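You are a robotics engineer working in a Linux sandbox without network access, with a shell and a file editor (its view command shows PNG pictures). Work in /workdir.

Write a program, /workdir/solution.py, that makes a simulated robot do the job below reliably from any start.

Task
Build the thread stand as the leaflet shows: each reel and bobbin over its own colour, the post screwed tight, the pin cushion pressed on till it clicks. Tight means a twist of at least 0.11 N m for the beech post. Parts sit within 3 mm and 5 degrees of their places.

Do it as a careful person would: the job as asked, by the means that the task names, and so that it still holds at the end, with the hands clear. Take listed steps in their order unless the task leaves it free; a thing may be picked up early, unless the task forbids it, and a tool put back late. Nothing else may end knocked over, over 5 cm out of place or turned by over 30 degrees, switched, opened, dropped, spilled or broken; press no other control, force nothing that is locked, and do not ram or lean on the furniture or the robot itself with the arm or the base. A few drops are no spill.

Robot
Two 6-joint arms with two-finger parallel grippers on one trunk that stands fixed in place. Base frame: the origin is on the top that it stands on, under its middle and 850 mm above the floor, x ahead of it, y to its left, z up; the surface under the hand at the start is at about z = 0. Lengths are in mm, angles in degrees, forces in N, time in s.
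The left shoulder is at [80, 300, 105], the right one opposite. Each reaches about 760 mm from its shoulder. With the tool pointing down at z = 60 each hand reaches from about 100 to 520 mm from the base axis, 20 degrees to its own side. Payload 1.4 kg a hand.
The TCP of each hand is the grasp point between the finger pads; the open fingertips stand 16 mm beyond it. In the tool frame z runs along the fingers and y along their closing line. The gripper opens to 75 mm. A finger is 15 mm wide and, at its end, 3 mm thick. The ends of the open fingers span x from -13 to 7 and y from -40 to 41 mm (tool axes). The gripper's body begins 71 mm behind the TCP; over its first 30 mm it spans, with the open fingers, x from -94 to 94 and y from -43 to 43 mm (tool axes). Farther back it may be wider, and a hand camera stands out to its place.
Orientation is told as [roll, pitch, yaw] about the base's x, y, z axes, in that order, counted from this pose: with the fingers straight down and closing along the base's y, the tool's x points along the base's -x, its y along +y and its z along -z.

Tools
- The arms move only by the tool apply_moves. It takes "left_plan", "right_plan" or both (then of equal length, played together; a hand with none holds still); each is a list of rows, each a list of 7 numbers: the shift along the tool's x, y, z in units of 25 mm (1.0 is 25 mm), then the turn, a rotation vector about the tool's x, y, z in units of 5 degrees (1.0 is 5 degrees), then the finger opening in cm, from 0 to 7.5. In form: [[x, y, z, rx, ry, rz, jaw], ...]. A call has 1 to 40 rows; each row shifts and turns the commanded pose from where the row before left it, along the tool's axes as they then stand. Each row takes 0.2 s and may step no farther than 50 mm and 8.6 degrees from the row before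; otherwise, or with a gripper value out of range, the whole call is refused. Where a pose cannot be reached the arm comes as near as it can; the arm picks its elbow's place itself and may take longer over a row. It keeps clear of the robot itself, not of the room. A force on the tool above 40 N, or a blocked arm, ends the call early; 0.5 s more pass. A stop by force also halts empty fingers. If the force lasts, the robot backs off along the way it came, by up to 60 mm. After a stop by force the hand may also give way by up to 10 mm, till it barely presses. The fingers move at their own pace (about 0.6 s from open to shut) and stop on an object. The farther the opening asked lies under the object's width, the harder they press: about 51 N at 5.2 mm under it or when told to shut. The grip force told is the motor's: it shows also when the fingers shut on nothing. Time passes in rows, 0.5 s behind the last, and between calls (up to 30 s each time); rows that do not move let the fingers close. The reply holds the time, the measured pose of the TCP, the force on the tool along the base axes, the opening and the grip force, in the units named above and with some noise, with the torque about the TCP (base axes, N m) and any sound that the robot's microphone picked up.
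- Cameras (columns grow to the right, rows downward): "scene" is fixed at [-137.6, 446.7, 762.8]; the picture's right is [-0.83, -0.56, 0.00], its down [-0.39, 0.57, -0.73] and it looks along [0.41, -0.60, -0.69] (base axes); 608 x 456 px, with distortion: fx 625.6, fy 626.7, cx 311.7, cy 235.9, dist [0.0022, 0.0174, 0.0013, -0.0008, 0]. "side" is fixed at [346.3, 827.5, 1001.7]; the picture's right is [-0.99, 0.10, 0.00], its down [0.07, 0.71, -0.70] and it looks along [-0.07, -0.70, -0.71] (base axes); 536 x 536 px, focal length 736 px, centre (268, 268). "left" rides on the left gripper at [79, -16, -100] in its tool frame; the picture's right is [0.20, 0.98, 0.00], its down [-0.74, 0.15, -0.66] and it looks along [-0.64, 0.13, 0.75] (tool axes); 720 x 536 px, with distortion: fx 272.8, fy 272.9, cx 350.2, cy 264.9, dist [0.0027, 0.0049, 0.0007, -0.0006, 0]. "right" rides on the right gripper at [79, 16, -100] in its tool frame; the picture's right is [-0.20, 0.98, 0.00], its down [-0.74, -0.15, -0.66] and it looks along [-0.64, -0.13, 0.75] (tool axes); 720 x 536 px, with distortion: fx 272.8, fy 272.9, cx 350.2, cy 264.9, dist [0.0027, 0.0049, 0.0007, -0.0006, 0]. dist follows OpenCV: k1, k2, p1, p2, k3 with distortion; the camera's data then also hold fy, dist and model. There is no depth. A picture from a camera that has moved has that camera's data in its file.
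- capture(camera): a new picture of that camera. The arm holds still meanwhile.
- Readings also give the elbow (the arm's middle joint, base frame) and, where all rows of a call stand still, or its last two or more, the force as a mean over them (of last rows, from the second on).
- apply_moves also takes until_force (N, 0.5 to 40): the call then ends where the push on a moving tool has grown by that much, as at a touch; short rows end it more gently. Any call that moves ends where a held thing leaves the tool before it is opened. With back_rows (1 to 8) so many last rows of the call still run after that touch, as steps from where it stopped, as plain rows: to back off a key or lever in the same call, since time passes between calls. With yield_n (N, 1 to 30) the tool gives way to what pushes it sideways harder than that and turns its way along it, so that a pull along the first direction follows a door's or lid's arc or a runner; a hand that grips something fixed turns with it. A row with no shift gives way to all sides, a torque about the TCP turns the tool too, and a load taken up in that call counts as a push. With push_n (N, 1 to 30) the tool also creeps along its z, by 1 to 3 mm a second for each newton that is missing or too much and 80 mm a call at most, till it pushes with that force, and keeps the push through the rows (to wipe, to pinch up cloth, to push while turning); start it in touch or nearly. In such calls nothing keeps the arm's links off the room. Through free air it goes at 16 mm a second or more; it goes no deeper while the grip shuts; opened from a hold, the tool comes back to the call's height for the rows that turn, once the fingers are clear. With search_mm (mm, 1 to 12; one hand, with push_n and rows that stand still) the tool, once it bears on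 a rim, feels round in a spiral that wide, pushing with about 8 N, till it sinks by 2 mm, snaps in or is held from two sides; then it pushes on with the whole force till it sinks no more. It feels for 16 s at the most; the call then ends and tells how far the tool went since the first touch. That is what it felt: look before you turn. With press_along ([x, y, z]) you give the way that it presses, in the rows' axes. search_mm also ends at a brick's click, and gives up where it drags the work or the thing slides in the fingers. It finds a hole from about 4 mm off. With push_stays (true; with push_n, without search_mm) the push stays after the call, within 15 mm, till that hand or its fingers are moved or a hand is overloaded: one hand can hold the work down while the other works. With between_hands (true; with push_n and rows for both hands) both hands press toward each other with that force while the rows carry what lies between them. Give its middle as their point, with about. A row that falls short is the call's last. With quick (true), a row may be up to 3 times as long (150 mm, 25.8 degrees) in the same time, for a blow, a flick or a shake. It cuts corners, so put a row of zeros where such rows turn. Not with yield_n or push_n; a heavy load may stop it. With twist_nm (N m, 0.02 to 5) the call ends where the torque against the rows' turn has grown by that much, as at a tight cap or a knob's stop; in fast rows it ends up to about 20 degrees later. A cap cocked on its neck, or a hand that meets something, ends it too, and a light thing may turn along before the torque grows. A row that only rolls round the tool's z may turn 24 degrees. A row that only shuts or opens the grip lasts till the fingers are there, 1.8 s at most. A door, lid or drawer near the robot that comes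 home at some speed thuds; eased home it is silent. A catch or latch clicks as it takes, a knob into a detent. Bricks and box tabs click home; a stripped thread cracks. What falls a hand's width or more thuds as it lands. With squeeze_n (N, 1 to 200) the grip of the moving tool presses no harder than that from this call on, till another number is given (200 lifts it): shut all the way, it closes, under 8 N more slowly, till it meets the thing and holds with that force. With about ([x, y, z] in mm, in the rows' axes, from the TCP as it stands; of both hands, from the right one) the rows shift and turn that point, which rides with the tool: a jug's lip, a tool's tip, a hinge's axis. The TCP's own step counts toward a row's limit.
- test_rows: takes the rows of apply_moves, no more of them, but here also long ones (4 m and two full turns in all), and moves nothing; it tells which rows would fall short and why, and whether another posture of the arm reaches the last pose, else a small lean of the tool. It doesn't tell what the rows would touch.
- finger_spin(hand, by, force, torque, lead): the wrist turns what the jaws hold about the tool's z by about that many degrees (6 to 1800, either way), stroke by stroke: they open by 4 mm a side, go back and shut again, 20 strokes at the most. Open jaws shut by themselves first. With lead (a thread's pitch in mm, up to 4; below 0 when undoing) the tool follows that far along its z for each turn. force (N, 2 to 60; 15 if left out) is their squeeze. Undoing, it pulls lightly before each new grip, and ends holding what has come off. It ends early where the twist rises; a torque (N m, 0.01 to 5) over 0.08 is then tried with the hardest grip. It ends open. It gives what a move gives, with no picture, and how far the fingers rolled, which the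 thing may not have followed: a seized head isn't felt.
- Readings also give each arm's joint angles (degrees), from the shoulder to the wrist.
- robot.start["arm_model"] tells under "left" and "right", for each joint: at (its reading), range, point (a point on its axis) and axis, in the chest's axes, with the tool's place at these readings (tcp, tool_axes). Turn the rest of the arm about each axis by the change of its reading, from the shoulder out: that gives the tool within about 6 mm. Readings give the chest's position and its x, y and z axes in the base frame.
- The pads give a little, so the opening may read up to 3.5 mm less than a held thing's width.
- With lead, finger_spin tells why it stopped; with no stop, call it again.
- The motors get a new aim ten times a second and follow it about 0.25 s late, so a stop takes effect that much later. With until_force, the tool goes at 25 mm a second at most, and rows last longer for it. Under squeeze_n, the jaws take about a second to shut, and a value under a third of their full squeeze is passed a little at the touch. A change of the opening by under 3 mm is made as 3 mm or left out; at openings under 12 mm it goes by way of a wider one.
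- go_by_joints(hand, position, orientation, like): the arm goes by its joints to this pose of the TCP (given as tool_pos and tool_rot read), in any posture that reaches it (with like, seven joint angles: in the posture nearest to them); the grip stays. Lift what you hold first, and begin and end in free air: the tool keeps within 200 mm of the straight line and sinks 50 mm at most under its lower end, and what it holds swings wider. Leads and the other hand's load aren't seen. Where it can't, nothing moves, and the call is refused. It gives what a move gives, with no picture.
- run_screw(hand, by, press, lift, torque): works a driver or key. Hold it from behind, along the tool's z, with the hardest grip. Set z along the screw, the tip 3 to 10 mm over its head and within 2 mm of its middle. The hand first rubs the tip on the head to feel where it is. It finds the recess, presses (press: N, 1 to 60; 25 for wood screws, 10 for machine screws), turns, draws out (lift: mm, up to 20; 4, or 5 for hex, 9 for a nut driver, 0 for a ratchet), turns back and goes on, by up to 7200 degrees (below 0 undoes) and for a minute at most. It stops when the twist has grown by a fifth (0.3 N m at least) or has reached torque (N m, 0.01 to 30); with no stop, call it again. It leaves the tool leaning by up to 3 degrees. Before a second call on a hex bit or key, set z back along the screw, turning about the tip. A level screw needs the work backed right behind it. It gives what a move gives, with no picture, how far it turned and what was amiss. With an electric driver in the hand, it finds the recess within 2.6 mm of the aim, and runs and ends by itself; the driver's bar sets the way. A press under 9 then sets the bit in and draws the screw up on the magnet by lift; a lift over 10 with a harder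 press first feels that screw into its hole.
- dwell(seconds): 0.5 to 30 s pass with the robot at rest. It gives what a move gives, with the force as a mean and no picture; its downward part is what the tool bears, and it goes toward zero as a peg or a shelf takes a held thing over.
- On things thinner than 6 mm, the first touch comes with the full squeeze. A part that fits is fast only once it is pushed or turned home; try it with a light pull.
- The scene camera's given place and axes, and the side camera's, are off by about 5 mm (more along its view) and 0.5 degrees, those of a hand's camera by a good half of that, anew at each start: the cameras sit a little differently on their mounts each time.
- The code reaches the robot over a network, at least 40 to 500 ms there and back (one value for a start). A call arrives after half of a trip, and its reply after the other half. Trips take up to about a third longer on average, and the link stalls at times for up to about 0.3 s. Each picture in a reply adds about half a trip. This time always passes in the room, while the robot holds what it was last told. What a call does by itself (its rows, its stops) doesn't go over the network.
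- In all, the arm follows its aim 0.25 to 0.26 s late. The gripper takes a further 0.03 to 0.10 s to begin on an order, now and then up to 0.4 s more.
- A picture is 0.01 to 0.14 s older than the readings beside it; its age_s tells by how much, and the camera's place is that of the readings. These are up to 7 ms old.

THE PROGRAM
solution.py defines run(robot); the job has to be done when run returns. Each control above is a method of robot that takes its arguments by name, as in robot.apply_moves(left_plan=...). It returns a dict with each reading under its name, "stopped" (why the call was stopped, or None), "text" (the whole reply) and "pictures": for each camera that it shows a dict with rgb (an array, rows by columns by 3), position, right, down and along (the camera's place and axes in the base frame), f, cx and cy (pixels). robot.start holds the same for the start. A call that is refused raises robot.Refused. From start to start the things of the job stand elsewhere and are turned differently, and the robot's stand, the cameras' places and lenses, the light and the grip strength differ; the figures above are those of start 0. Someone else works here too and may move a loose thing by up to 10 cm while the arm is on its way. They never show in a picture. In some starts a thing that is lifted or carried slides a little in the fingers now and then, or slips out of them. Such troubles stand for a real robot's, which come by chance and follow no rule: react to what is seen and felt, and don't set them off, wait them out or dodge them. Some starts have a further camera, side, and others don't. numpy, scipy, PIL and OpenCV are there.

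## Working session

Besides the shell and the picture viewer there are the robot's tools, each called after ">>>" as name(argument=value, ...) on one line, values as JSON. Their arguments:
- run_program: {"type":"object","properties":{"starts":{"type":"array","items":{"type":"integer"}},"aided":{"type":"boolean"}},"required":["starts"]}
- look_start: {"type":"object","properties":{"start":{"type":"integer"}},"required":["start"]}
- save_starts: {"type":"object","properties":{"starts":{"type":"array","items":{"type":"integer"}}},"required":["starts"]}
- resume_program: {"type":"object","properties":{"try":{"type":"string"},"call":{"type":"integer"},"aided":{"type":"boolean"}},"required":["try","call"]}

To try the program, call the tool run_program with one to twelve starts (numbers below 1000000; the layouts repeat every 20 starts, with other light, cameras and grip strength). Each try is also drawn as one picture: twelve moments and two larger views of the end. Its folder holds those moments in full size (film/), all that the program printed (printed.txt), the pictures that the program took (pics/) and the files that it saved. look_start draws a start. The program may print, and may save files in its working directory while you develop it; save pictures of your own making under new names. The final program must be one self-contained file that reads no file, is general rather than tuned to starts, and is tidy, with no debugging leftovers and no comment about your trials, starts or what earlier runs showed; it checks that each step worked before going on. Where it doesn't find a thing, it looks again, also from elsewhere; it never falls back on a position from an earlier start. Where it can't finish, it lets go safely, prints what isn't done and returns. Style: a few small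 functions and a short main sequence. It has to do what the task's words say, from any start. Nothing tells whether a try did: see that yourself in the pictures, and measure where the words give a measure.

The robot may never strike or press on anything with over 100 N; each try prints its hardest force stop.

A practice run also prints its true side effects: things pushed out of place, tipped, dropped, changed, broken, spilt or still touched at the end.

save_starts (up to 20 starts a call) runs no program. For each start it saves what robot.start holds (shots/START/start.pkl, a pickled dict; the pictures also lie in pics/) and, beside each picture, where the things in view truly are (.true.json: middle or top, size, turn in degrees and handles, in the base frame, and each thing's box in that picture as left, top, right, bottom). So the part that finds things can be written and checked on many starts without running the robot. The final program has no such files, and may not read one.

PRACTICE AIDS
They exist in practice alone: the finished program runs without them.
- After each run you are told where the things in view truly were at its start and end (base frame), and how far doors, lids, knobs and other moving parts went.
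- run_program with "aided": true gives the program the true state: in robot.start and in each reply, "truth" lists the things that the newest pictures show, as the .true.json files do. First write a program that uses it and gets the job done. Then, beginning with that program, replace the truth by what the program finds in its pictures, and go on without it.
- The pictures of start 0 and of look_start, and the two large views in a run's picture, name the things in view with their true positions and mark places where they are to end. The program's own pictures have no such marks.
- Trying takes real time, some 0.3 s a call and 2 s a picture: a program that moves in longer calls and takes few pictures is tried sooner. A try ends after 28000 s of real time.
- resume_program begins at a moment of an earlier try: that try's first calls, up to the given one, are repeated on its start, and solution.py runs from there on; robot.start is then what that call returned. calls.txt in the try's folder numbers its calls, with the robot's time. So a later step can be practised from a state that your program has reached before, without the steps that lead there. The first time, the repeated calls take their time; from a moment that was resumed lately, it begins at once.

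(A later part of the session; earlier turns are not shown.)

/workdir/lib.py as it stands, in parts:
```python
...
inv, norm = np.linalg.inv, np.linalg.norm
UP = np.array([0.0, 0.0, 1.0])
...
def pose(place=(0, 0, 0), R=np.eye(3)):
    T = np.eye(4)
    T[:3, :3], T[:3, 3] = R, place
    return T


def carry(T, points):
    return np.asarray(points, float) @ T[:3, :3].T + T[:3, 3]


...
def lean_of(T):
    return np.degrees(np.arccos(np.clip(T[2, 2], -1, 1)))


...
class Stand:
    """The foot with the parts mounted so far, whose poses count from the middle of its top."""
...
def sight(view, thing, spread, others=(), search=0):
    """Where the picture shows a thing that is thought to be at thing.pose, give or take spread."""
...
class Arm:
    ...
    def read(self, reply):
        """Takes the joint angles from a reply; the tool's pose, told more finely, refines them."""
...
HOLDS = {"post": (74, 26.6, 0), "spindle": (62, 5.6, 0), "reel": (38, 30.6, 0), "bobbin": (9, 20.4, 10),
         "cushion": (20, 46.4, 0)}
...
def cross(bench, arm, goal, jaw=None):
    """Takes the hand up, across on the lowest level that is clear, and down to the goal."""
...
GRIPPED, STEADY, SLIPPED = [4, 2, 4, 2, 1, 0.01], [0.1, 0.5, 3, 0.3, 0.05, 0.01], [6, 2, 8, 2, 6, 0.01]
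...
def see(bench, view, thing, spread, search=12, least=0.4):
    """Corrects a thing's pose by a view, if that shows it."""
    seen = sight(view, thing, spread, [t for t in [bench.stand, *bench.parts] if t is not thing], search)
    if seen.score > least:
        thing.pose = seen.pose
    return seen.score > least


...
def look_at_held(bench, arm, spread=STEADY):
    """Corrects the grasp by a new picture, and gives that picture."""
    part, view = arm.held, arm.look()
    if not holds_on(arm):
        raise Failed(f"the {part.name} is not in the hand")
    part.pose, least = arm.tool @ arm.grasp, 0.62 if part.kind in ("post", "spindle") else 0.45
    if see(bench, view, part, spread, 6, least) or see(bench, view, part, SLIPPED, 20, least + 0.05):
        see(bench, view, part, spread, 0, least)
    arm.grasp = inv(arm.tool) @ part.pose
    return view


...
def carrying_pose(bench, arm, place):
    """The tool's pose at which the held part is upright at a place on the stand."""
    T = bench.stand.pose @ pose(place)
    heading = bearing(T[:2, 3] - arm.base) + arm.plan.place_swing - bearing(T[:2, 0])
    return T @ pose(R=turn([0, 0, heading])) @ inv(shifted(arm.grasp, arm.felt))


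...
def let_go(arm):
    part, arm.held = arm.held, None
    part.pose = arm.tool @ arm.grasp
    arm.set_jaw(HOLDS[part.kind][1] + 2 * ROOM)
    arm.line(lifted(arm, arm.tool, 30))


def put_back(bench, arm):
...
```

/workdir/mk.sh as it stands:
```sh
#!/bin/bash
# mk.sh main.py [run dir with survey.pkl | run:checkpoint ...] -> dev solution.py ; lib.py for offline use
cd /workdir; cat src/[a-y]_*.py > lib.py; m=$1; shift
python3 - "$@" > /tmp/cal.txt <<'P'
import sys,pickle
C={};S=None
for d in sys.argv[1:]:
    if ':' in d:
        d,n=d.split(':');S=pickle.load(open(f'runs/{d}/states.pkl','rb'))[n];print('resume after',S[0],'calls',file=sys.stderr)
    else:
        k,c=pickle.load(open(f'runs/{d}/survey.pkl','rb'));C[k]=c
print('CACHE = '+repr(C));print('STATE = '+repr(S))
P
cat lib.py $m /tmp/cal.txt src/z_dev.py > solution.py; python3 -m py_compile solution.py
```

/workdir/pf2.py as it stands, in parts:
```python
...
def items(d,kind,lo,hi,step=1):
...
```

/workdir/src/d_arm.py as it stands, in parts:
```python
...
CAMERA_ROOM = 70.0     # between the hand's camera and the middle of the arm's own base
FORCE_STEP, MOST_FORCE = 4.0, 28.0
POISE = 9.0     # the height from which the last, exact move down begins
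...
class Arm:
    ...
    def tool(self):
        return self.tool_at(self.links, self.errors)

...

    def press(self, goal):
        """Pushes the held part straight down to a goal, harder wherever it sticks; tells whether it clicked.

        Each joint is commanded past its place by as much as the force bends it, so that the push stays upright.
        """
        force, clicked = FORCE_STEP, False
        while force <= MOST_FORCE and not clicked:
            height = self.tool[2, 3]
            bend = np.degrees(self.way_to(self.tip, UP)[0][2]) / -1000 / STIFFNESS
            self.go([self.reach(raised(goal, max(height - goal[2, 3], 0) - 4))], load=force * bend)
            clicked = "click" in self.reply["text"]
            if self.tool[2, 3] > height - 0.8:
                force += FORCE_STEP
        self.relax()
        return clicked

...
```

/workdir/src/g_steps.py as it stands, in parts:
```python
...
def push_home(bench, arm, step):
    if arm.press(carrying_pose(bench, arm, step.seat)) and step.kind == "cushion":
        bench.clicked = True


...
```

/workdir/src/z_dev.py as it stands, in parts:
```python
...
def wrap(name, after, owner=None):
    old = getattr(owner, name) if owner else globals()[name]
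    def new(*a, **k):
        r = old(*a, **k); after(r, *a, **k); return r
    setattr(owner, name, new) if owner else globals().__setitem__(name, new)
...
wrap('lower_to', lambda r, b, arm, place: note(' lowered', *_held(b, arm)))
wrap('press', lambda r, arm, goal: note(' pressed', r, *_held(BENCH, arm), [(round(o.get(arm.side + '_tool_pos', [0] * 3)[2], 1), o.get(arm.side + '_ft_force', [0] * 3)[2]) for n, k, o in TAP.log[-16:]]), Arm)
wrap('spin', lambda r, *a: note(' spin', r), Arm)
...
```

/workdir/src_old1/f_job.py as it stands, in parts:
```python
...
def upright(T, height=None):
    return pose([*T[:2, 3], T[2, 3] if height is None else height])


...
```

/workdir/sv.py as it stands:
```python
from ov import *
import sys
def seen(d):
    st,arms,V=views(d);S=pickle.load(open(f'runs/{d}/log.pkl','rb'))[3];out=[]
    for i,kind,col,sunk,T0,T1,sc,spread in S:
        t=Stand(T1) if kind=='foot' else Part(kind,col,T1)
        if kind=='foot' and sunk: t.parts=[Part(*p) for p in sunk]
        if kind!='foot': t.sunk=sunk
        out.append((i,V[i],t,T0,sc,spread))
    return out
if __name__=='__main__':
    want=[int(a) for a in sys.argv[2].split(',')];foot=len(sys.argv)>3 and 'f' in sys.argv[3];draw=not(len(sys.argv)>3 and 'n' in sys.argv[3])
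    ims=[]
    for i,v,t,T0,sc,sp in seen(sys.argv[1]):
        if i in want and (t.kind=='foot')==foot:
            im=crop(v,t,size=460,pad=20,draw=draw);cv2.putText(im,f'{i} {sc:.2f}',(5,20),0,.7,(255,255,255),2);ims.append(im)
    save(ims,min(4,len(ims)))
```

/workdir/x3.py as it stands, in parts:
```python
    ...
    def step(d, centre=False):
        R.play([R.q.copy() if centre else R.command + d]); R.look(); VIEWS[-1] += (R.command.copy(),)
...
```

View /workdir/v/m1.png

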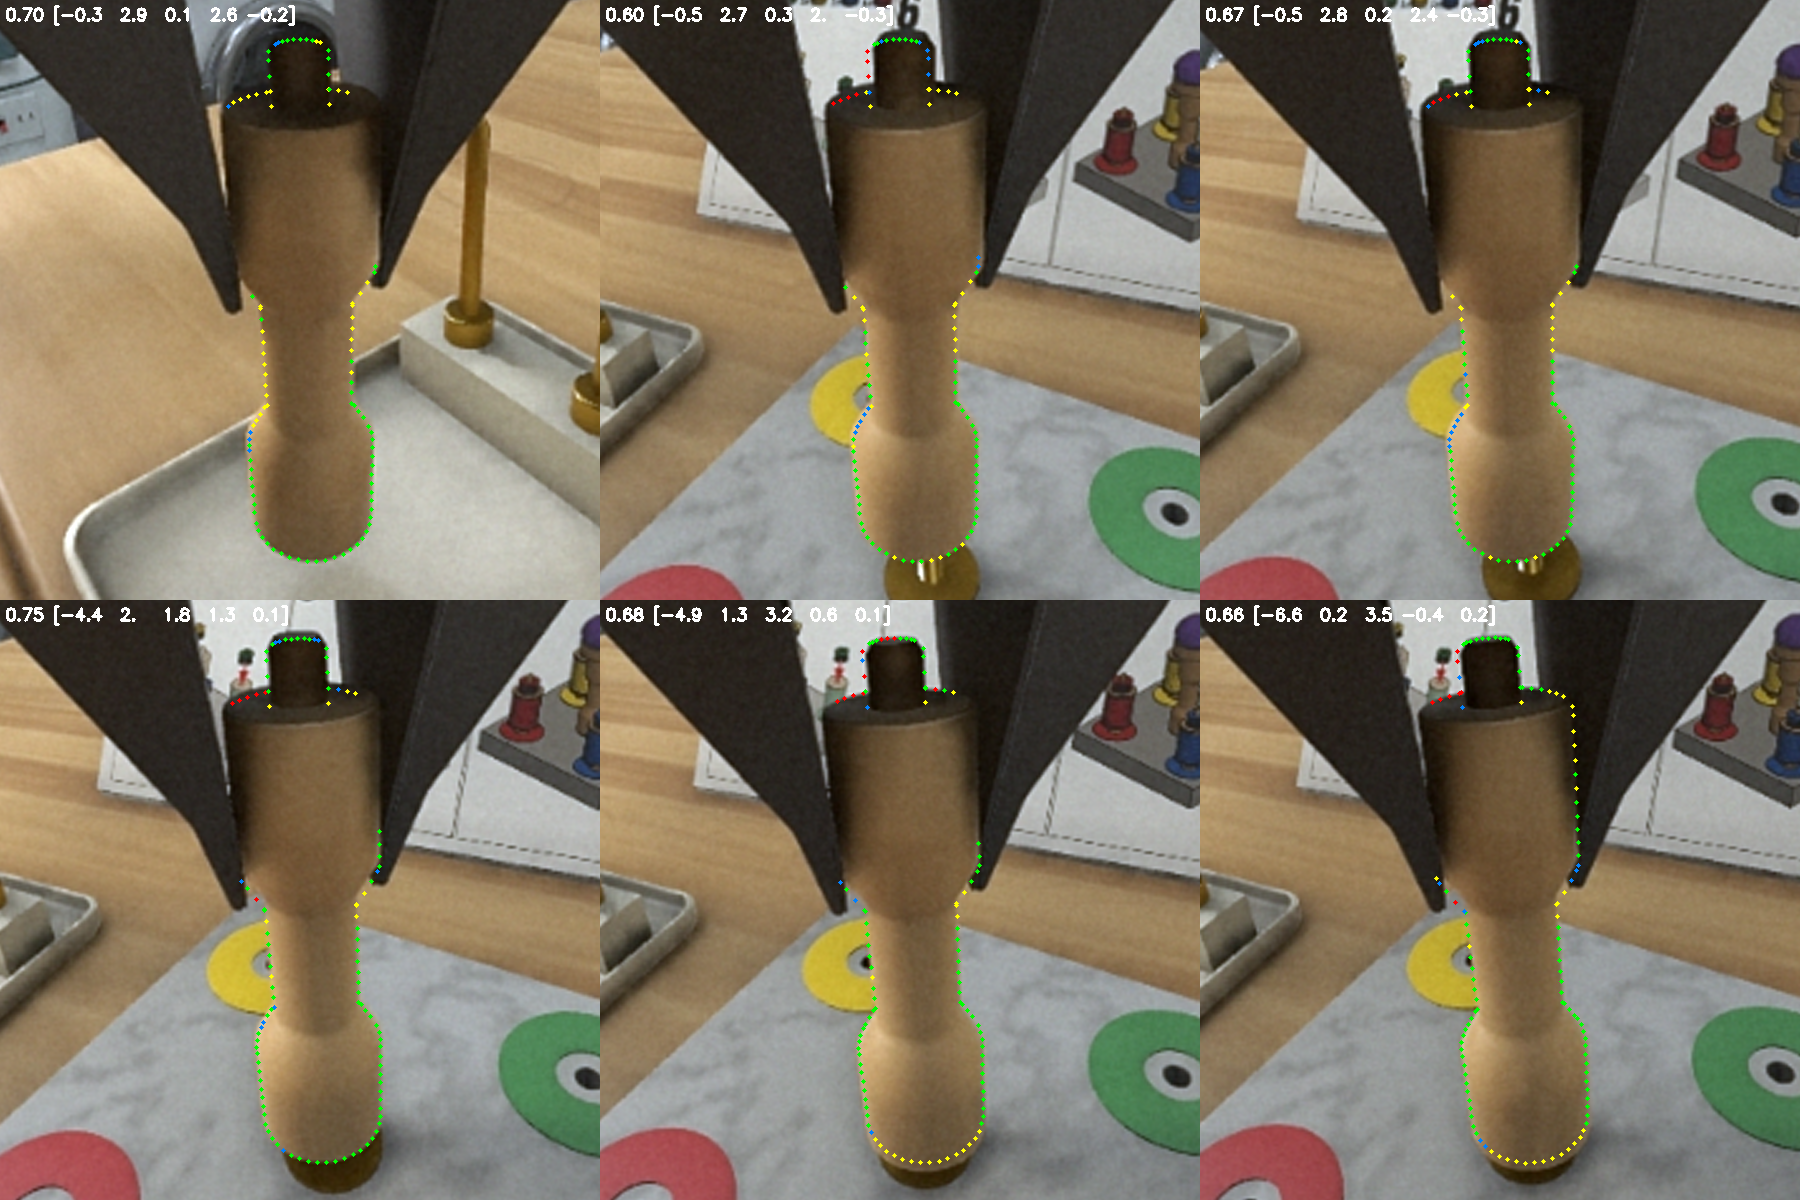

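```bash
cd /workdir && python3 - <<'E'
def sub(f,a,b):
    s=open(f).read();assert a in s,(f,a);open(f,'w').write(s.replace(a,b))
sub('src/f_job.py','''    """Corrects a thing's pose by a view, if that shows it."""
    seen = sight(view, thing, spread, [t for t in [bench.stand, *bench.parts] if t is not thing], search)
    if seen.score > least:
        thing.pose = seen.pose
    return seen.score > least
''','''    """Corrects a thing's pose by a view, if that shows it well enough; tells how well, else 0."""
    seen = sight(view, thing, spread, [t for t in [bench.stand, *bench.parts] if t is not thing], search)
    if seen.score <= least:
        return 0.0
    thing.pose = seen.pose
    return seen.score
''')
sub('src/f_job.py','''    part.pose, least = arm.tool @ arm.grasp, 0.62 if part.kind in ("post", "spindle") else 0.45
    if see(bench, view, part, spread, 6, least) or see(bench, view, part, SLIPPED, 20, least + 0.05):
        see(bench, view, part, spread, 0, least)
    arm.grasp''','''    part.pose = arm.tool @ arm.grasp
    score = see(bench, view, part, spread, 6)
    for search in (0, 20, 0):
        score = see(bench, view, part, SLIPPED, search, max(score + 0.07, 0.47)) or score
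    arm.grasp''')
E
./mk.sh x0.py; cat > t14.py <<'E'
from sv import *
import lib
class B: pass
def replay(d,kinds,show=True):
    S=seen(d);feet={i:t for i,v,t,*_ in S if t.kind=='foot'};done=set();g=None;R={};foot=None;was=False
    for i,v,t,T0,sc,sp in S:
        foot=feet.get(i,foot)
        if t.kind=='foot' or i in done: continue
        done.add(i)
        held=v.opening<HOLDS[t.kind][1]+3
        if not held or t.kind not in kinds: was=False;continue
        first=not was;was=True
        if first: g=inv(v.gripper.pose)@T0;n=0
        n+=1
        a=B();a.held,a.grasp,a.tool,a.opening,a.look,a.felt=t,g,v.gripper.pose,v.opening,lambda:v,np.zeros(3)
        b=B();b.parts=[];b.stand=foot or Stand(pose([0,0,-500.]))
        log=[];old=lib.see
        lib.see=lambda *x:(log.append(round(old(*x),2)),log[-1])[1]
        try: lib.look_at_held(b,a,GRIPPED if n<=2 else STEADY)
        except Failed: continue
        finally: lib.see=old
        g=a.grasp
        f=[x for x in v.truth or [] if 'foot' in x['name']];c=[x for x in v.truth or [] if t.kind in x['name'] and 'tray' not in x['name']]
        if not(f and c and i in feet): continue
        mid=carry(t.pose,UP*t.height/2);ray=mid-v.pose[:3,3];ray/=norm(ray);side=np.cross(ray,UP);side/=norm(side)
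        est=mid-foot.pose[:3,3];o=np.r_[f[0]['centre'][:2],27.6];x=min(c,key=lambda x:norm(x['centre']-o-est))
        e=np.array([ray,side,np.cross(side,ray)])@(est-x['centre']+o);R.setdefault(t.kind,[]).append(np.r_[e,lean_of(inv(foot.pose)@t.pose)-x['tilt'],max(log),max(log[1:])>0])
        if show: print(i,t.name,[float(x) for x in log],e.round(1),'lean',round(lean_of(inv(foot.pose)@t.pose),1),x['tilt'])
    return R
if __name__=='__main__':
    for d in sys.argv[2:]:
        R=replay(d,sys.argv[1].split(','),len(sys.argv)==3)
        for k,r in R.items(): print(d,k,len(r),np.mean(r,0),np.std(r,0))
E
python3 t14.py post 027_start30; python3 t14.py post,spindle,reel,bobbin 027_start21 027_start30
```

```text
61 wood post [0.75, 0.0, 0.0, 0.0] [-0.5  0.4  0.1] lean 2.5 2
72 wood post [0.73, 0.0, 0.0, 0.0] [-0.5  0.3  0.1] lean 3.8 3
74 wood post [0.8, 0.0, 0.0, 0.0] [-0.2  0.3 -0.4] lean 2.7 3
85 wood post [0.74, 0.0, 0.0, 0.0] [-0.1  0.4  0. ] lean 3.9 3
95 wood post [0.73, 0.0, 0.0, 0.0] [-0.5  0.2 -0.1] lean 3.9 3
97 wood post [0.85, 0.0, 0.0, 0.0] [-0.1  0.2 -0.3] lean 2.7 2
100 wood post [0.75, 0.0, 0.0, 0.0] [-0.1  0.1 -0.1] lean 3.6 3
102 wood post [0.82, 0.0, 0.0, 0.0] [ 0.3  0.1 -0.1] lean 2.5 2
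108 wood post [0.77, 0.0, 0.0, 0.0] [-0.1  0.7 -0.2] lean 3.4 3
110 wood post [0.84, 0.0, 0.0, 0.0] [ 0.2  0.6 -0.2] lean 2.4 2
114 wood post [0.76, 0.0, 0.0, 0.0] [ 0.   0.4 -0.4] lean 2.9 2
132 wood post [0.76, 0.0, 0.0, 0.0] [-0.9  0.2 -0.1] lean 2.7 2
134 wood post [0.7, 0.84, 0.0, 0.0] [ 0.  -0.3 -0.1] lean 2.0 3
138 wood post [0.76, 0.0, 0.0, 0.0] [-0.1  0.   0.2] lean 2.0 2
140 wood post [0.75, 0.84, 0.0, 0.0] [-0.1  0.  -0.4] lean 2.5 4
146 wood post [0.81, 0.0, 0.0, 0.0] [-0.5  0.1 -0. ] lean 2.0 3
148 wood post [0.76, 0.84, 0.0, 0.0] [ 0.2  0.1 -0.2] lean 4.6 5
169 wood post [0.84, 0.0, 0.0, 0.0] [0.  0.3 0.4] lean 3.3 4
172 wood post [0.82, 0.0, 0.0, 0.0] [-0.5 -0.2  0. ] lean 3.3 4
177 wood post [0.82, 0.0, 0.0, 0.0] [0.1 0.4 0.4] lean 3.3 4
180 wood post [0.83, 0.0, 0.0, 0.0] [0.  0.  0.3] lean 3.3 4
182 wood post [0.88, 0.0, 0.0, 0.0] [-0.  -0.5 -0.2] lean 4.8 6
188 wood post [0.81, 0.0, 0.0, 0.0] [-0.1 -0.  -0.5] lean 3.3 5
190 wood post [0.86, 0.0, 0.0, 0.0] [ 0.3 -0.1 -0. ] lean 5.0 6
208 wood post [0.74, 0.0, 0.0, 0.0] [ 0.1  0.2 -0. ] lean 3.5 5
214 wood post [0.81, 0.0, 0.0, 0.0] [ 0.1 -0.5 -0.6] lean 2.0 3
219 wood post [0.79, 0.0, 0.0, 0.0] [ 0.2 -0.2 -0.6] lean 1.9 3
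221 wood post [0.78, 0.0, 0.0, 0.0] [ 0.5 -0.4  0.1] lean 3.2 5
226 wood post [0.77, 0.0, 0.0, 0.0] [ 0.2 -0.4  0.1] lean 2.0 4
228 wood post [0.77, 0.0, 0.0, 0.0] [0.5 0.4 0.2] lean 3.5 5
232 wood post [0.72, 0.82, 0.0, 0.0] [-0.3  0.6 -0.3] lean 3.1 4
234 wood post [0.85, 0.0, 0.0, 0.0] [-0.5 -0.1 -0.4] lean 4.8 6
238 wood post [0.83, 0.0, 0.0, 0.0] [-0.2  0.  -0.7] lean 3.4 5
240 wood post [0.9, 0.0, 0.0, 0.0] [ 0.  -0.1 -0. ] lean 5.1 7
245 wood post [0.84, 0.0, 0.0, 0.0] [ 0.  -0.1 -0.3] lean 3.8 5
247 wood post [0.87, 0.0, 0.0, 0.0] [ 0.1 -0.2  0.3] lean 5.3 7
255 wood post [0.84, 0.0, 0.0, 0.0] [-0.3  0.1 -0.2] lean 4.0 6
257 wood post [0.87, 0.0, 0.0, 0.0] [ 0.1 -0.   0.1] lean 5.5 7
264 wood post [0.84, 0.0, 0.0, 0.0] [-0.2  0.5  0.4] lean 4.3 6
273 wood post [0.77, 0.0, 0.0, 0.0] [ 0.3 -0.1 -0.2] lean 2.6 4
276 wood post [0.76, 0.0, 0.0, 0.0] [-0.1  0.2 -0.5] lean 2.6 4
278 wood post [0.88, 0.0, 0.0, 0.0] [-0.   0.2  0.3] lean 5.8 8
027_start30 post 42 [-0.07  0.09 -0.1  -0.74  0.81  0.1 ] [0.29 0.29 0.28 0.95 0.05 0.29]
027_start21 post 4 [-0.7  -0.35 -0.34  0.64  0.87  0.25] [0.73 0.18 0.41 0.75 0.02 0.43]
027_start21 spindle 17 [ 0.03  0.03 -0.21  0.12  0.79  0.06] [1.09 0.39 0.45 0.91 0.13 0.24]
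027_start21 reel 12 [0.63 0.63 0.06 0.03 0.68 0.  ] [0.44 0.33 0.45 0.38 0.08 0.  ]
027_start21 bobbin 15 [ 0.6   0.37 -0.01  1.02  0.76  0.13] [0.73 0.2  0.47 1.3  0.11 0.34]
027_start30 post 42 [-0.07  0.09 -0.1  -0.74  0.81  0.1 ] [0.29 0.29 0.28 0.95 0.05 0.29]
027_start30 spindle 16 [ 0.04 -0.57  0.12  0.    0.8   0.  ] [0.84 0.65 0.42 0.68 0.14 0.  ]
027_start30 reel 14 [ 1.59  0.42  0.56 -0.08  0.71  0.  ] [0.74 0.63 0.34 0.52 0.11 0.  ]
027_start30 bobbin 14 [0.34 0.11 0.52 0.8  0.75 0.21] [0.31 0.61 0.61 1.6  0.06 0.41]
```

```bash
cd /workdir && python3 - <<'E'
def sub(f,a,b):
    s=open(f).read();assert a in s,(f,a);open(f,'w').write(s.replace(a,b))
sub('src/d_arm.py','''    def press(self, goal):
        """Pushes the held part straight down to a goal, harder wherever it sticks; tells whether it clicked.

        Each joint is commanded past its place by as much as the force bends it, so that the push stays upright.
        """
        force, clicked = FORCE_STEP, False
        while force <= MOST_FORCE and not clicked:
''','''    def press(self, goal, extra):
        """Pushes the held part straight down, harder wherever it sticks; tells whether it clicked.

        At the goal the force grows by extra at the most. Each joint is commanded past its place by as much
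        as the force bends it, so that the push stays upright.
        """
        force, most, clicked = FORCE_STEP, MOST_FORCE, False
        while force <= most and not clicked:
''')
sub('src/d_arm.py','''            if self.tool[2, 3] > height - 0.8:
''','''            if self.tool[2, 3] < goal[2, 3] + 2:
                most = min(most, force + extra)
            if self.tool[2, 3] > height - 0.8:
''')
sub('src/d_arm.py','4.0, 28.0','4.0, 32.0')
sub('src/g_steps.py','''    if arm.press(carrying_pose(bench, arm, step.seat)) and step.kind == "cushion":
        bench.clicked = True
''','''    snaps = step.kind == "cushion"
    if arm.press(carrying_pose(bench, arm, step.seat), MOST_FORCE if snaps else 2 * FORCE_STEP) and snaps:
        bench.clicked = True
''')
sub('src/z_dev.py',"wrap('press', lambda r, arm, goal:","wrap('press', lambda r, arm, *a:")
sub('src/z_dev.py',"for n, k, o in TAP.log[-16:]]","for n, k, o in TAP.log[-16:] if n != 'capture']")
E
echo 'STEPS[1:] = STEPS[-1:]' > x13.py; ./mk.sh x13.py 027_start21 027_start30
```

```text
(no output)
```

>>> run_program(starts=[21,30,4,0], aided=true)

```text
start 21: the program ran to its end; ended at 696 s after 376 calls; force stops 0; side effects: none; picture: runs/028_start21/film.png
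truly, at the start (base frame, mm): stone stand foot middle [304.0, -59.0, 21.0], turned -94.0 degrees; brass spindle middle [345.0, 232.0, 53.0], turned -90.0 degrees; red cotton reel middle [330.0, -302.0, 25.0], turned -89.0 degrees; red machine bobbin middle [259.0, -252.0, 10.0], turned -89.0 degrees; brass spindle middle [345.0, 187.0, 53.0], turned -90.0 degrees; blue cotton reel middle [328.0, -200.0, 25.0], turned -89.0 degrees; blue machine bobbin middle [261.0, -354.0, 10.0], turned -89.0 degrees; brass spindle middle [345.0, 143.0, 53.0], turned -90.0 degrees; yellow cotton reel middle [331.0, -353.0, 25.0], turned -89.0 degrees; yellow machine bobbin middle [258.0, -201.0, 10.0], turned -89.0 degrees; brass spindle middle [345.0, 97.0, 53.0], turned -90.0 degrees; green cotton reel middle [329.0, -251.0, 25.0], turned -89.0 degrees; green machine bobbin middle [260.0, -303.0, 10.0], turned -89.0 degrees; beech post middle [268.0, 210.0, 58.0], turned -90.0 degrees; purple pin cushion middle [268.0, 125.0, 22.0], turned -90.0 degrees; reel tray middle [295.0, -277.0, 6.0], turned -89.0 degrees
truly, at the end (base frame, mm): stone stand foot middle [304.0, -58.0, 21.0], turned -94.0 degrees; brass spindle middle [345.0, 233.0, 53.0], turned -90.0 degrees; red cotton reel middle [330.0, -302.0, 25.0], turned -89.0 degrees; red machine bobbin middle [259.0, -252.0, 10.0], turned -89.0 degrees; brass spindle middle [345.0, 188.0, 53.0], turned -90.0 degrees; blue cotton reel middle [328.0, -200.0, 25.0], turned -89.0 degrees; blue machine bobbin middle [261.0, -354.0, 10.0], turned -89.0 degrees; brass spindle middle [345.0, 143.0, 53.0], turned -90.0 degrees; yellow cotton reel middle [331.0, -353.0, 25.0], turned -89.0 degrees; yellow machine bobbin middle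 [258.0, -201.0, 10.0], turned -89.0 degrees; brass spindle middle [345.0, 98.0, 53.0], turned -90.0 degrees; green cotton reel middle [329.0, -251.0, 25.0], turned -89.0 degrees; green machine bobbin middle [260.0, -303.0, 10.0], turned -89.0 degrees; beech post middle [304.0, -58.0, 83.0], turned -124.0 degrees; purple pin cushion middle [304.0, -58.0, 143.0], turned -134.0 degrees; reel tray middle [295.0, -277.0, 6.0], turned -89.0 degrees
purple cushion: it does not click
purple cushion: it does not click
purple cushion: it does not click
purple cushion: it does not click
purple cushion: it does not click
Not done: purple cushion
VERDICT 16 off: [('brass spindle', [345.0, 233.0, 53.0], 0), ('red cotton reel', [330.0, -302.0, 25.0], 0), ('red machine bobbin', [259.0, -252.0, 10.0], 0), ('brass spindle', [345.0, 188.0, 53.0], 0), ('blue cotton reel', [328.0, -200.0, 25.0], 0), ('blue machine bobbin', [261.0, -354.0, 10.0], 0), ('brass spindle', [345.0, 143.0, 53.0], 0), ('yellow cotton reel', [331.0, -353.0, 25.0], 0), ('yellow machine bobbin', [258.0, -201.0, 10.0], 0), ('brass spindle', [345.0, 98.0, 53.0], 0), ('green cotton reel', [329.0, -251.0, 25.0], 0), ('green machine bobbin', [260.0, -303.0, 10.0], 0)] calls 376

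start 30: the program ran to its end; ended at 630 s after 355 calls; force stops 0; side effects: none; picture: runs/028_start30/film.png
truly, at the start (base frame, mm): stone stand foot middle [303.0, -118.0, 21.0], turned -96.0 degrees; brass spindle middle [345.0, 182.0, 53.0], turned -90.0 degrees; red cotton reel middle [335.0, -350.0, 25.0], turned -90.0 degrees; red machine bobbin middle [265.0, -300.0, 10.0], turned -90.0 degrees; brass spindle middle [345.0, 137.0, 53.0], turned -90.0 degrees; blue cotton reel middle [335.0, -248.0, 25.0], turned -90.0 degrees; blue machine bobbin middle [265.0, -402.0, 10.0], turned -90.0 degrees; brass spindle middle [345.0, 93.0, 53.0], turned -90.0 degrees; yellow cotton reel middle [335.0, -402.0, 25.0], turned -90.0 degrees; yellow machine bobbin middle [265.0, -249.0, 10.0], turned -90.0 degrees; brass spindle middle [345.0, 47.0, 53.0], turned -90.0 degrees; green cotton reel middle [335.0, -299.0, 25.0], turned -90.0 degrees; green machine bobbin middle [265.0, -351.0, 10.0], turned -90.0 degrees; beech post middle [268.0, 160.0, 58.0], turned -90.0 degrees; purple pin cushion middle [268.0, 75.0, 22.0], turned -90.0 degrees; reel tray middle [300.0, -325.0, 6.0], turned -90.0 degrees
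truly, at the end (base frame, mm): stone stand foot middle [303.0, -118.0, 21.0], turned -96.0 degrees; brass spindle middle [345.0, 183.0, 53.0], turned -90.0 degrees; red cotton reel middle [335.0, -350.0, 25.0], turned -90.0 degrees; red machine bobbin middle [265.0, -300.0, 10.0], turned -90.0 degrees; brass spindle middle [345.0, 138.0, 53.0], turned -90.0 degrees; blue cotton reel middle [335.0, -248.0, 25.0], turned -90.0 degrees; blue machine bobbin middle [265.0, -402.0, 10.0], turned -90.0 degrees; brass spindle middle [345.0, 93.0, 53.0], turned -90.0 degrees; yellow cotton reel middle [335.0, -402.0, 25.0], turned -90.0 degrees; yellow machine bobbin middle [265.0, -249.0, 10.0], turned -90.0 degrees; brass spindle middle [345.0, 48.0, 53.0], turned -90.0 degrees; green cotton reel middle [335.0, -299.0, 25.0], turned -90.0 degrees; green machine bobbin middle [265.0, -351.0, 10.0], turned -90.0 degrees; beech post middle [303.0, -118.0, 83.0], turned -113.0 degrees; purple pin cushion middle [303.0, -118.0, 143.0], turned -162.0 degrees; reel tray middle [300.0, -325.0, 6.0], turned -90.0 degrees
purple cushion: it does not click
purple cushion: it does not click
purple cushion: it does not click
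purple cushion: it does not click
purple cushion: it does not click
Not done: purple cushion
VERDICT 16 off: [('brass spindle', [345.0, 183.0, 53.0], 0), ('red cotton reel', [335.0, -350.0, 25.0], 0), ('red machine bobbin', [265.0, -300.0, 10.0], 0), ('brass spindle', [345.0, 138.0, 53.0], 0), ('blue cotton reel', [335.0, -248.0, 25.0], 0), ('blue machine bobbin', [265.0, -402.0, 10.0], 0), ('brass spindle', [345.0, 93.0, 53.0], 0), ('yellow cotton reel', [335.0, -402.0, 25.0], 0), ('yellow machine bobbin', [265.0, -249.0, 10.0], 0), ('brass spindle', [345.0, 48.0, 53.0], 0), ('green cotton reel', [335.0, -299.0, 25.0], 0), ('green machine bobbin', [265.0, -351.0, 10.0], 0)] calls 355

start 4: the program ran to its end; ended at 583 s after 231 calls; force stops 0; side effects: none; picture: runs/028_start4/film.png
truly, at the start (base frame, mm): stone stand foot middle [310.0, -146.0, 21.0], turned -88.0 degrees; brass spindle middle [337.0, 138.0, 53.0], turned -88.0 degrees; red cotton reel middle [335.0, -400.0, 25.0], turned -90.0 degrees; red machine bobbin middle [265.0, -350.0, 10.0], turned -90.0 degrees; brass spindle middle [338.0, 93.0, 53.0], turned -88.0 degrees; blue cotton reel middle [335.0, -298.0, 25.0], turned -90.0 degrees; blue machine bobbin middle [265.0, -452.0, 10.0], turned -90.0 degrees; brass spindle middle [340.0, 48.0, 53.0], turned -88.0 degrees; yellow cotton reel middle [335.0, -452.0, 25.0], turned -90.0 degrees; yellow machine bobbin middle [265.0, -299.0, 10.0], turned -90.0 degrees; brass spindle middle [341.0, 3.0, 53.0], turned -88.0 degrees; green cotton reel middle [335.0, -349.0, 25.0], turned -90.0 degrees; green machine bobbin middle [265.0, -401.0, 10.0], turned -90.0 degrees; beech post middle [261.0, 114.0, 58.0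], turned -88.0 degrees; purple pin cushion middle [263.0, 29.0, 22.0], turned -88.0 degrees; spindle tray middle [294.0, 70.0, 13.0], turned -88.0 degrees
truly, at the end (base frame, mm): stone stand foot middle [310.0, -146.0, 21.0], turned -88.0 degrees; brass spindle middle [307.0, 169.0, 53.0], turned -88.0 degrees; red cotton reel middle [335.0, -400.0, 25.0], turned -90.0 degrees; red machine bobbin middle [265.0, -350.0, 10.0], turned -90.0 degrees; brass spindle middle [309.0, 124.0, 53.0], turned -88.0 degrees; blue cotton reel middle [335.0, -298.0, 25.0], turned -90.0 degrees; blue machine bobbin middle [265.0, -452.0, 10.0], turned -90.0 degrees; brass spindle middle [309.0, 80.0, 53.0], turned -75.0 degrees; yellow cotton reel middle [335.0, -452.0, 25.0], turned -90.0 degrees; yellow machine bobbin middle [265.0, -299.0, 10.0], turned -90.0 degrees; brass spindle middle [311.0, 34.0, 53.0], turned -88.0 degrees; green cotton reel middle [335.0, -349.0, 25.0], turned -90.0 degrees; green machine bobbin middle [265.0, -401.0, 10.0], turned -90.0 degrees; beech post middle [310.0, -146.0, 83.0], turned -119.0 degrees; purple pin cushion middle [272.0, 110.0, 22.0], turned -89.0 degrees; reel tray middle [300.0, -375.0, 6.0], turned -90.0 degrees
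purple cushion: the purple cushion is not where it was
purple cushion: the purple cushion is not where it was
purple cushion: the purple cushion is not where it was
purple cushion: the purple cushion is not where it was
purple cushion: the purple cushion is not where it was
Not done: purple cushion
VERDICT 16 off: [('brass spindle', [307.0, 169.0, 53.0], 0), ('red cotton reel', [335.0, -400.0, 25.0], 0), ('red machine bobbin', [265.0, -350.0, 10.0], 0), ('brass spindle', [309.0, 124.0, 53.0], 0), ('blue cotton reel', [335.0, -298.0, 25.0], 0), ('blue machine bobbin', [265.0, -452.0, 10.0], 0), ('brass spindle', [309.0, 80.0, 53.0], 0), ('yellow cotton reel', [335.0, -452.0, 25.0], 0), ('yellow machine bobbin', [265.0, -299.0, 10.0], 0), ('brass spindle', [311.0, 34.0, 53.0], 0), ('green cotton reel', [335.0, -349.0, 25.0], 0), ('green machine bobbin', [265.0, -401.0, 10.0], 0), ('purple pin cushion', [272.0, 110.0, 22.0], 0)] calls 231

start 0: the program ran to its end; ended at 664 s after 409 calls; force stops 0; side effects: none; picture: runs/028_start0/film.png
truly, at the start (base frame, mm): stone stand foot middle [298.0, -52.0, 21.0], turned -88.0 degrees; brass spindle middle [345.0, 232.0, 53.0], turned -90.0 degrees; red cotton reel middle [335.0, -300.0, 25.0], turned -90.0 degrees; red machine bobbin middle [265.0, -250.0, 10.0], turned -90.0 degrees; brass spindle middle [345.0, 187.0, 53.0], turned -90.0 degrees; blue cotton reel middle [335.0, -198.0, 25.0], turned -90.0 degrees; blue machine bobbin middle [265.0, -352.0, 10.0], turned -90.0 degrees; brass spindle middle [345.0, 143.0, 53.0], turned -90.0 degrees; yellow cotton reel middle [335.0, -352.0, 25.0], turned -90.0 degrees; yellow machine bobbin middle [265.0, -199.0, 10.0], turned -90.0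 degrees; brass spindle middle [345.0, 97.0, 53.0], turned -90.0 degrees; green cotton reel middle [335.0, -249.0, 25.0], turned -90.0 degrees; green machine bobbin middle [265.0, -301.0, 10.0], turned -90.0 degrees; beech post middle [268.0, 210.0, 58.0], turned -90.0 degrees; purple pin cushion middle [268.0, 125.0, 22.0], turned -90.0 degrees; reel tray middle [300.0, -275.0, 6.0], turned -90.0 degrees
truly, at the end (base frame, mm): stone stand foot middle [298.0, -52.0, 21.0], turned -88.0 degrees; brass spindle middle [345.0, 233.0, 53.0], turned -90.0 degrees; red cotton reel middle [335.0, -300.0, 25.0], turned -90.0 degrees; red machine bobbin middle [265.0, -250.0, 10.0], turned -90.0 degrees; brass spindle middle [345.0, 188.0, 53.0], turned -90.0 degrees; blue cotton reel middle [335.0, -198.0, 25.0], turned -90.0 degrees; blue machine bobbin middle [265.0, -352.0, 10.0], turned -90.0 degrees; brass spindle middle [345.0, 143.0, 53.0], turned -90.0 degrees; yellow cotton reel middle [335.0, -352.0, 25.0], turned -90.0 degrees; yellow machine bobbin middle [265.0, -199.0, 10.0], turned -90.0 degrees; brass spindle middle [345.0, 98.0, 53.0], turned -90.0 degrees; green cotton reel middle [335.0, -249.0, 25.0], turned -90.0 degrees; green machine bobbin middle [265.0, -301.0, 10.0], turned -90.0 degrees; beech post middle [298.0, -52.0, 83.0], turned -123.0 degrees; purple pin cushion middle [298.0, -52.0, 143.0], turned -107.0 degrees; reel tray middle [300.0, -275.0, 6.0], turned -90.0 degrees
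purple cushion: it does not click
purple cushion: it does not click
purple cushion: it does not click
purple cushion: it does not click
purple cushion: it does not click
Not done: purple cushion
VERDICT 16 off: [('brass spindle', [345.0, 233.0, 53.0], 0), ('red cotton reel', [335.0, -300.0, 25.0], 0), ('red machine bobbin', [265.0, -250.0, 10.0], 0), ('brass spindle', [345.0, 188.0, 53.0], 0), ('blue cotton reel', [335.0, -198.0, 25.0], 0), ('blue machine bobbin', [265.0, -352.0, 10.0], 0), ('brass spindle', [345.0, 143.0, 53.0], 0), ('yellow cotton reel', [335.0, -352.0, 25.0], 0), ('yellow machine bobbin', [265.0, -199.0, 10.0], 0), ('brass spindle', [345.0, 98.0, 53.0], 0), ('green cotton reel', [335.0, -249.0, 25.0], 0), ('green machine bobbin', [265.0, -301.0, 10.0], 0)] calls 409
```

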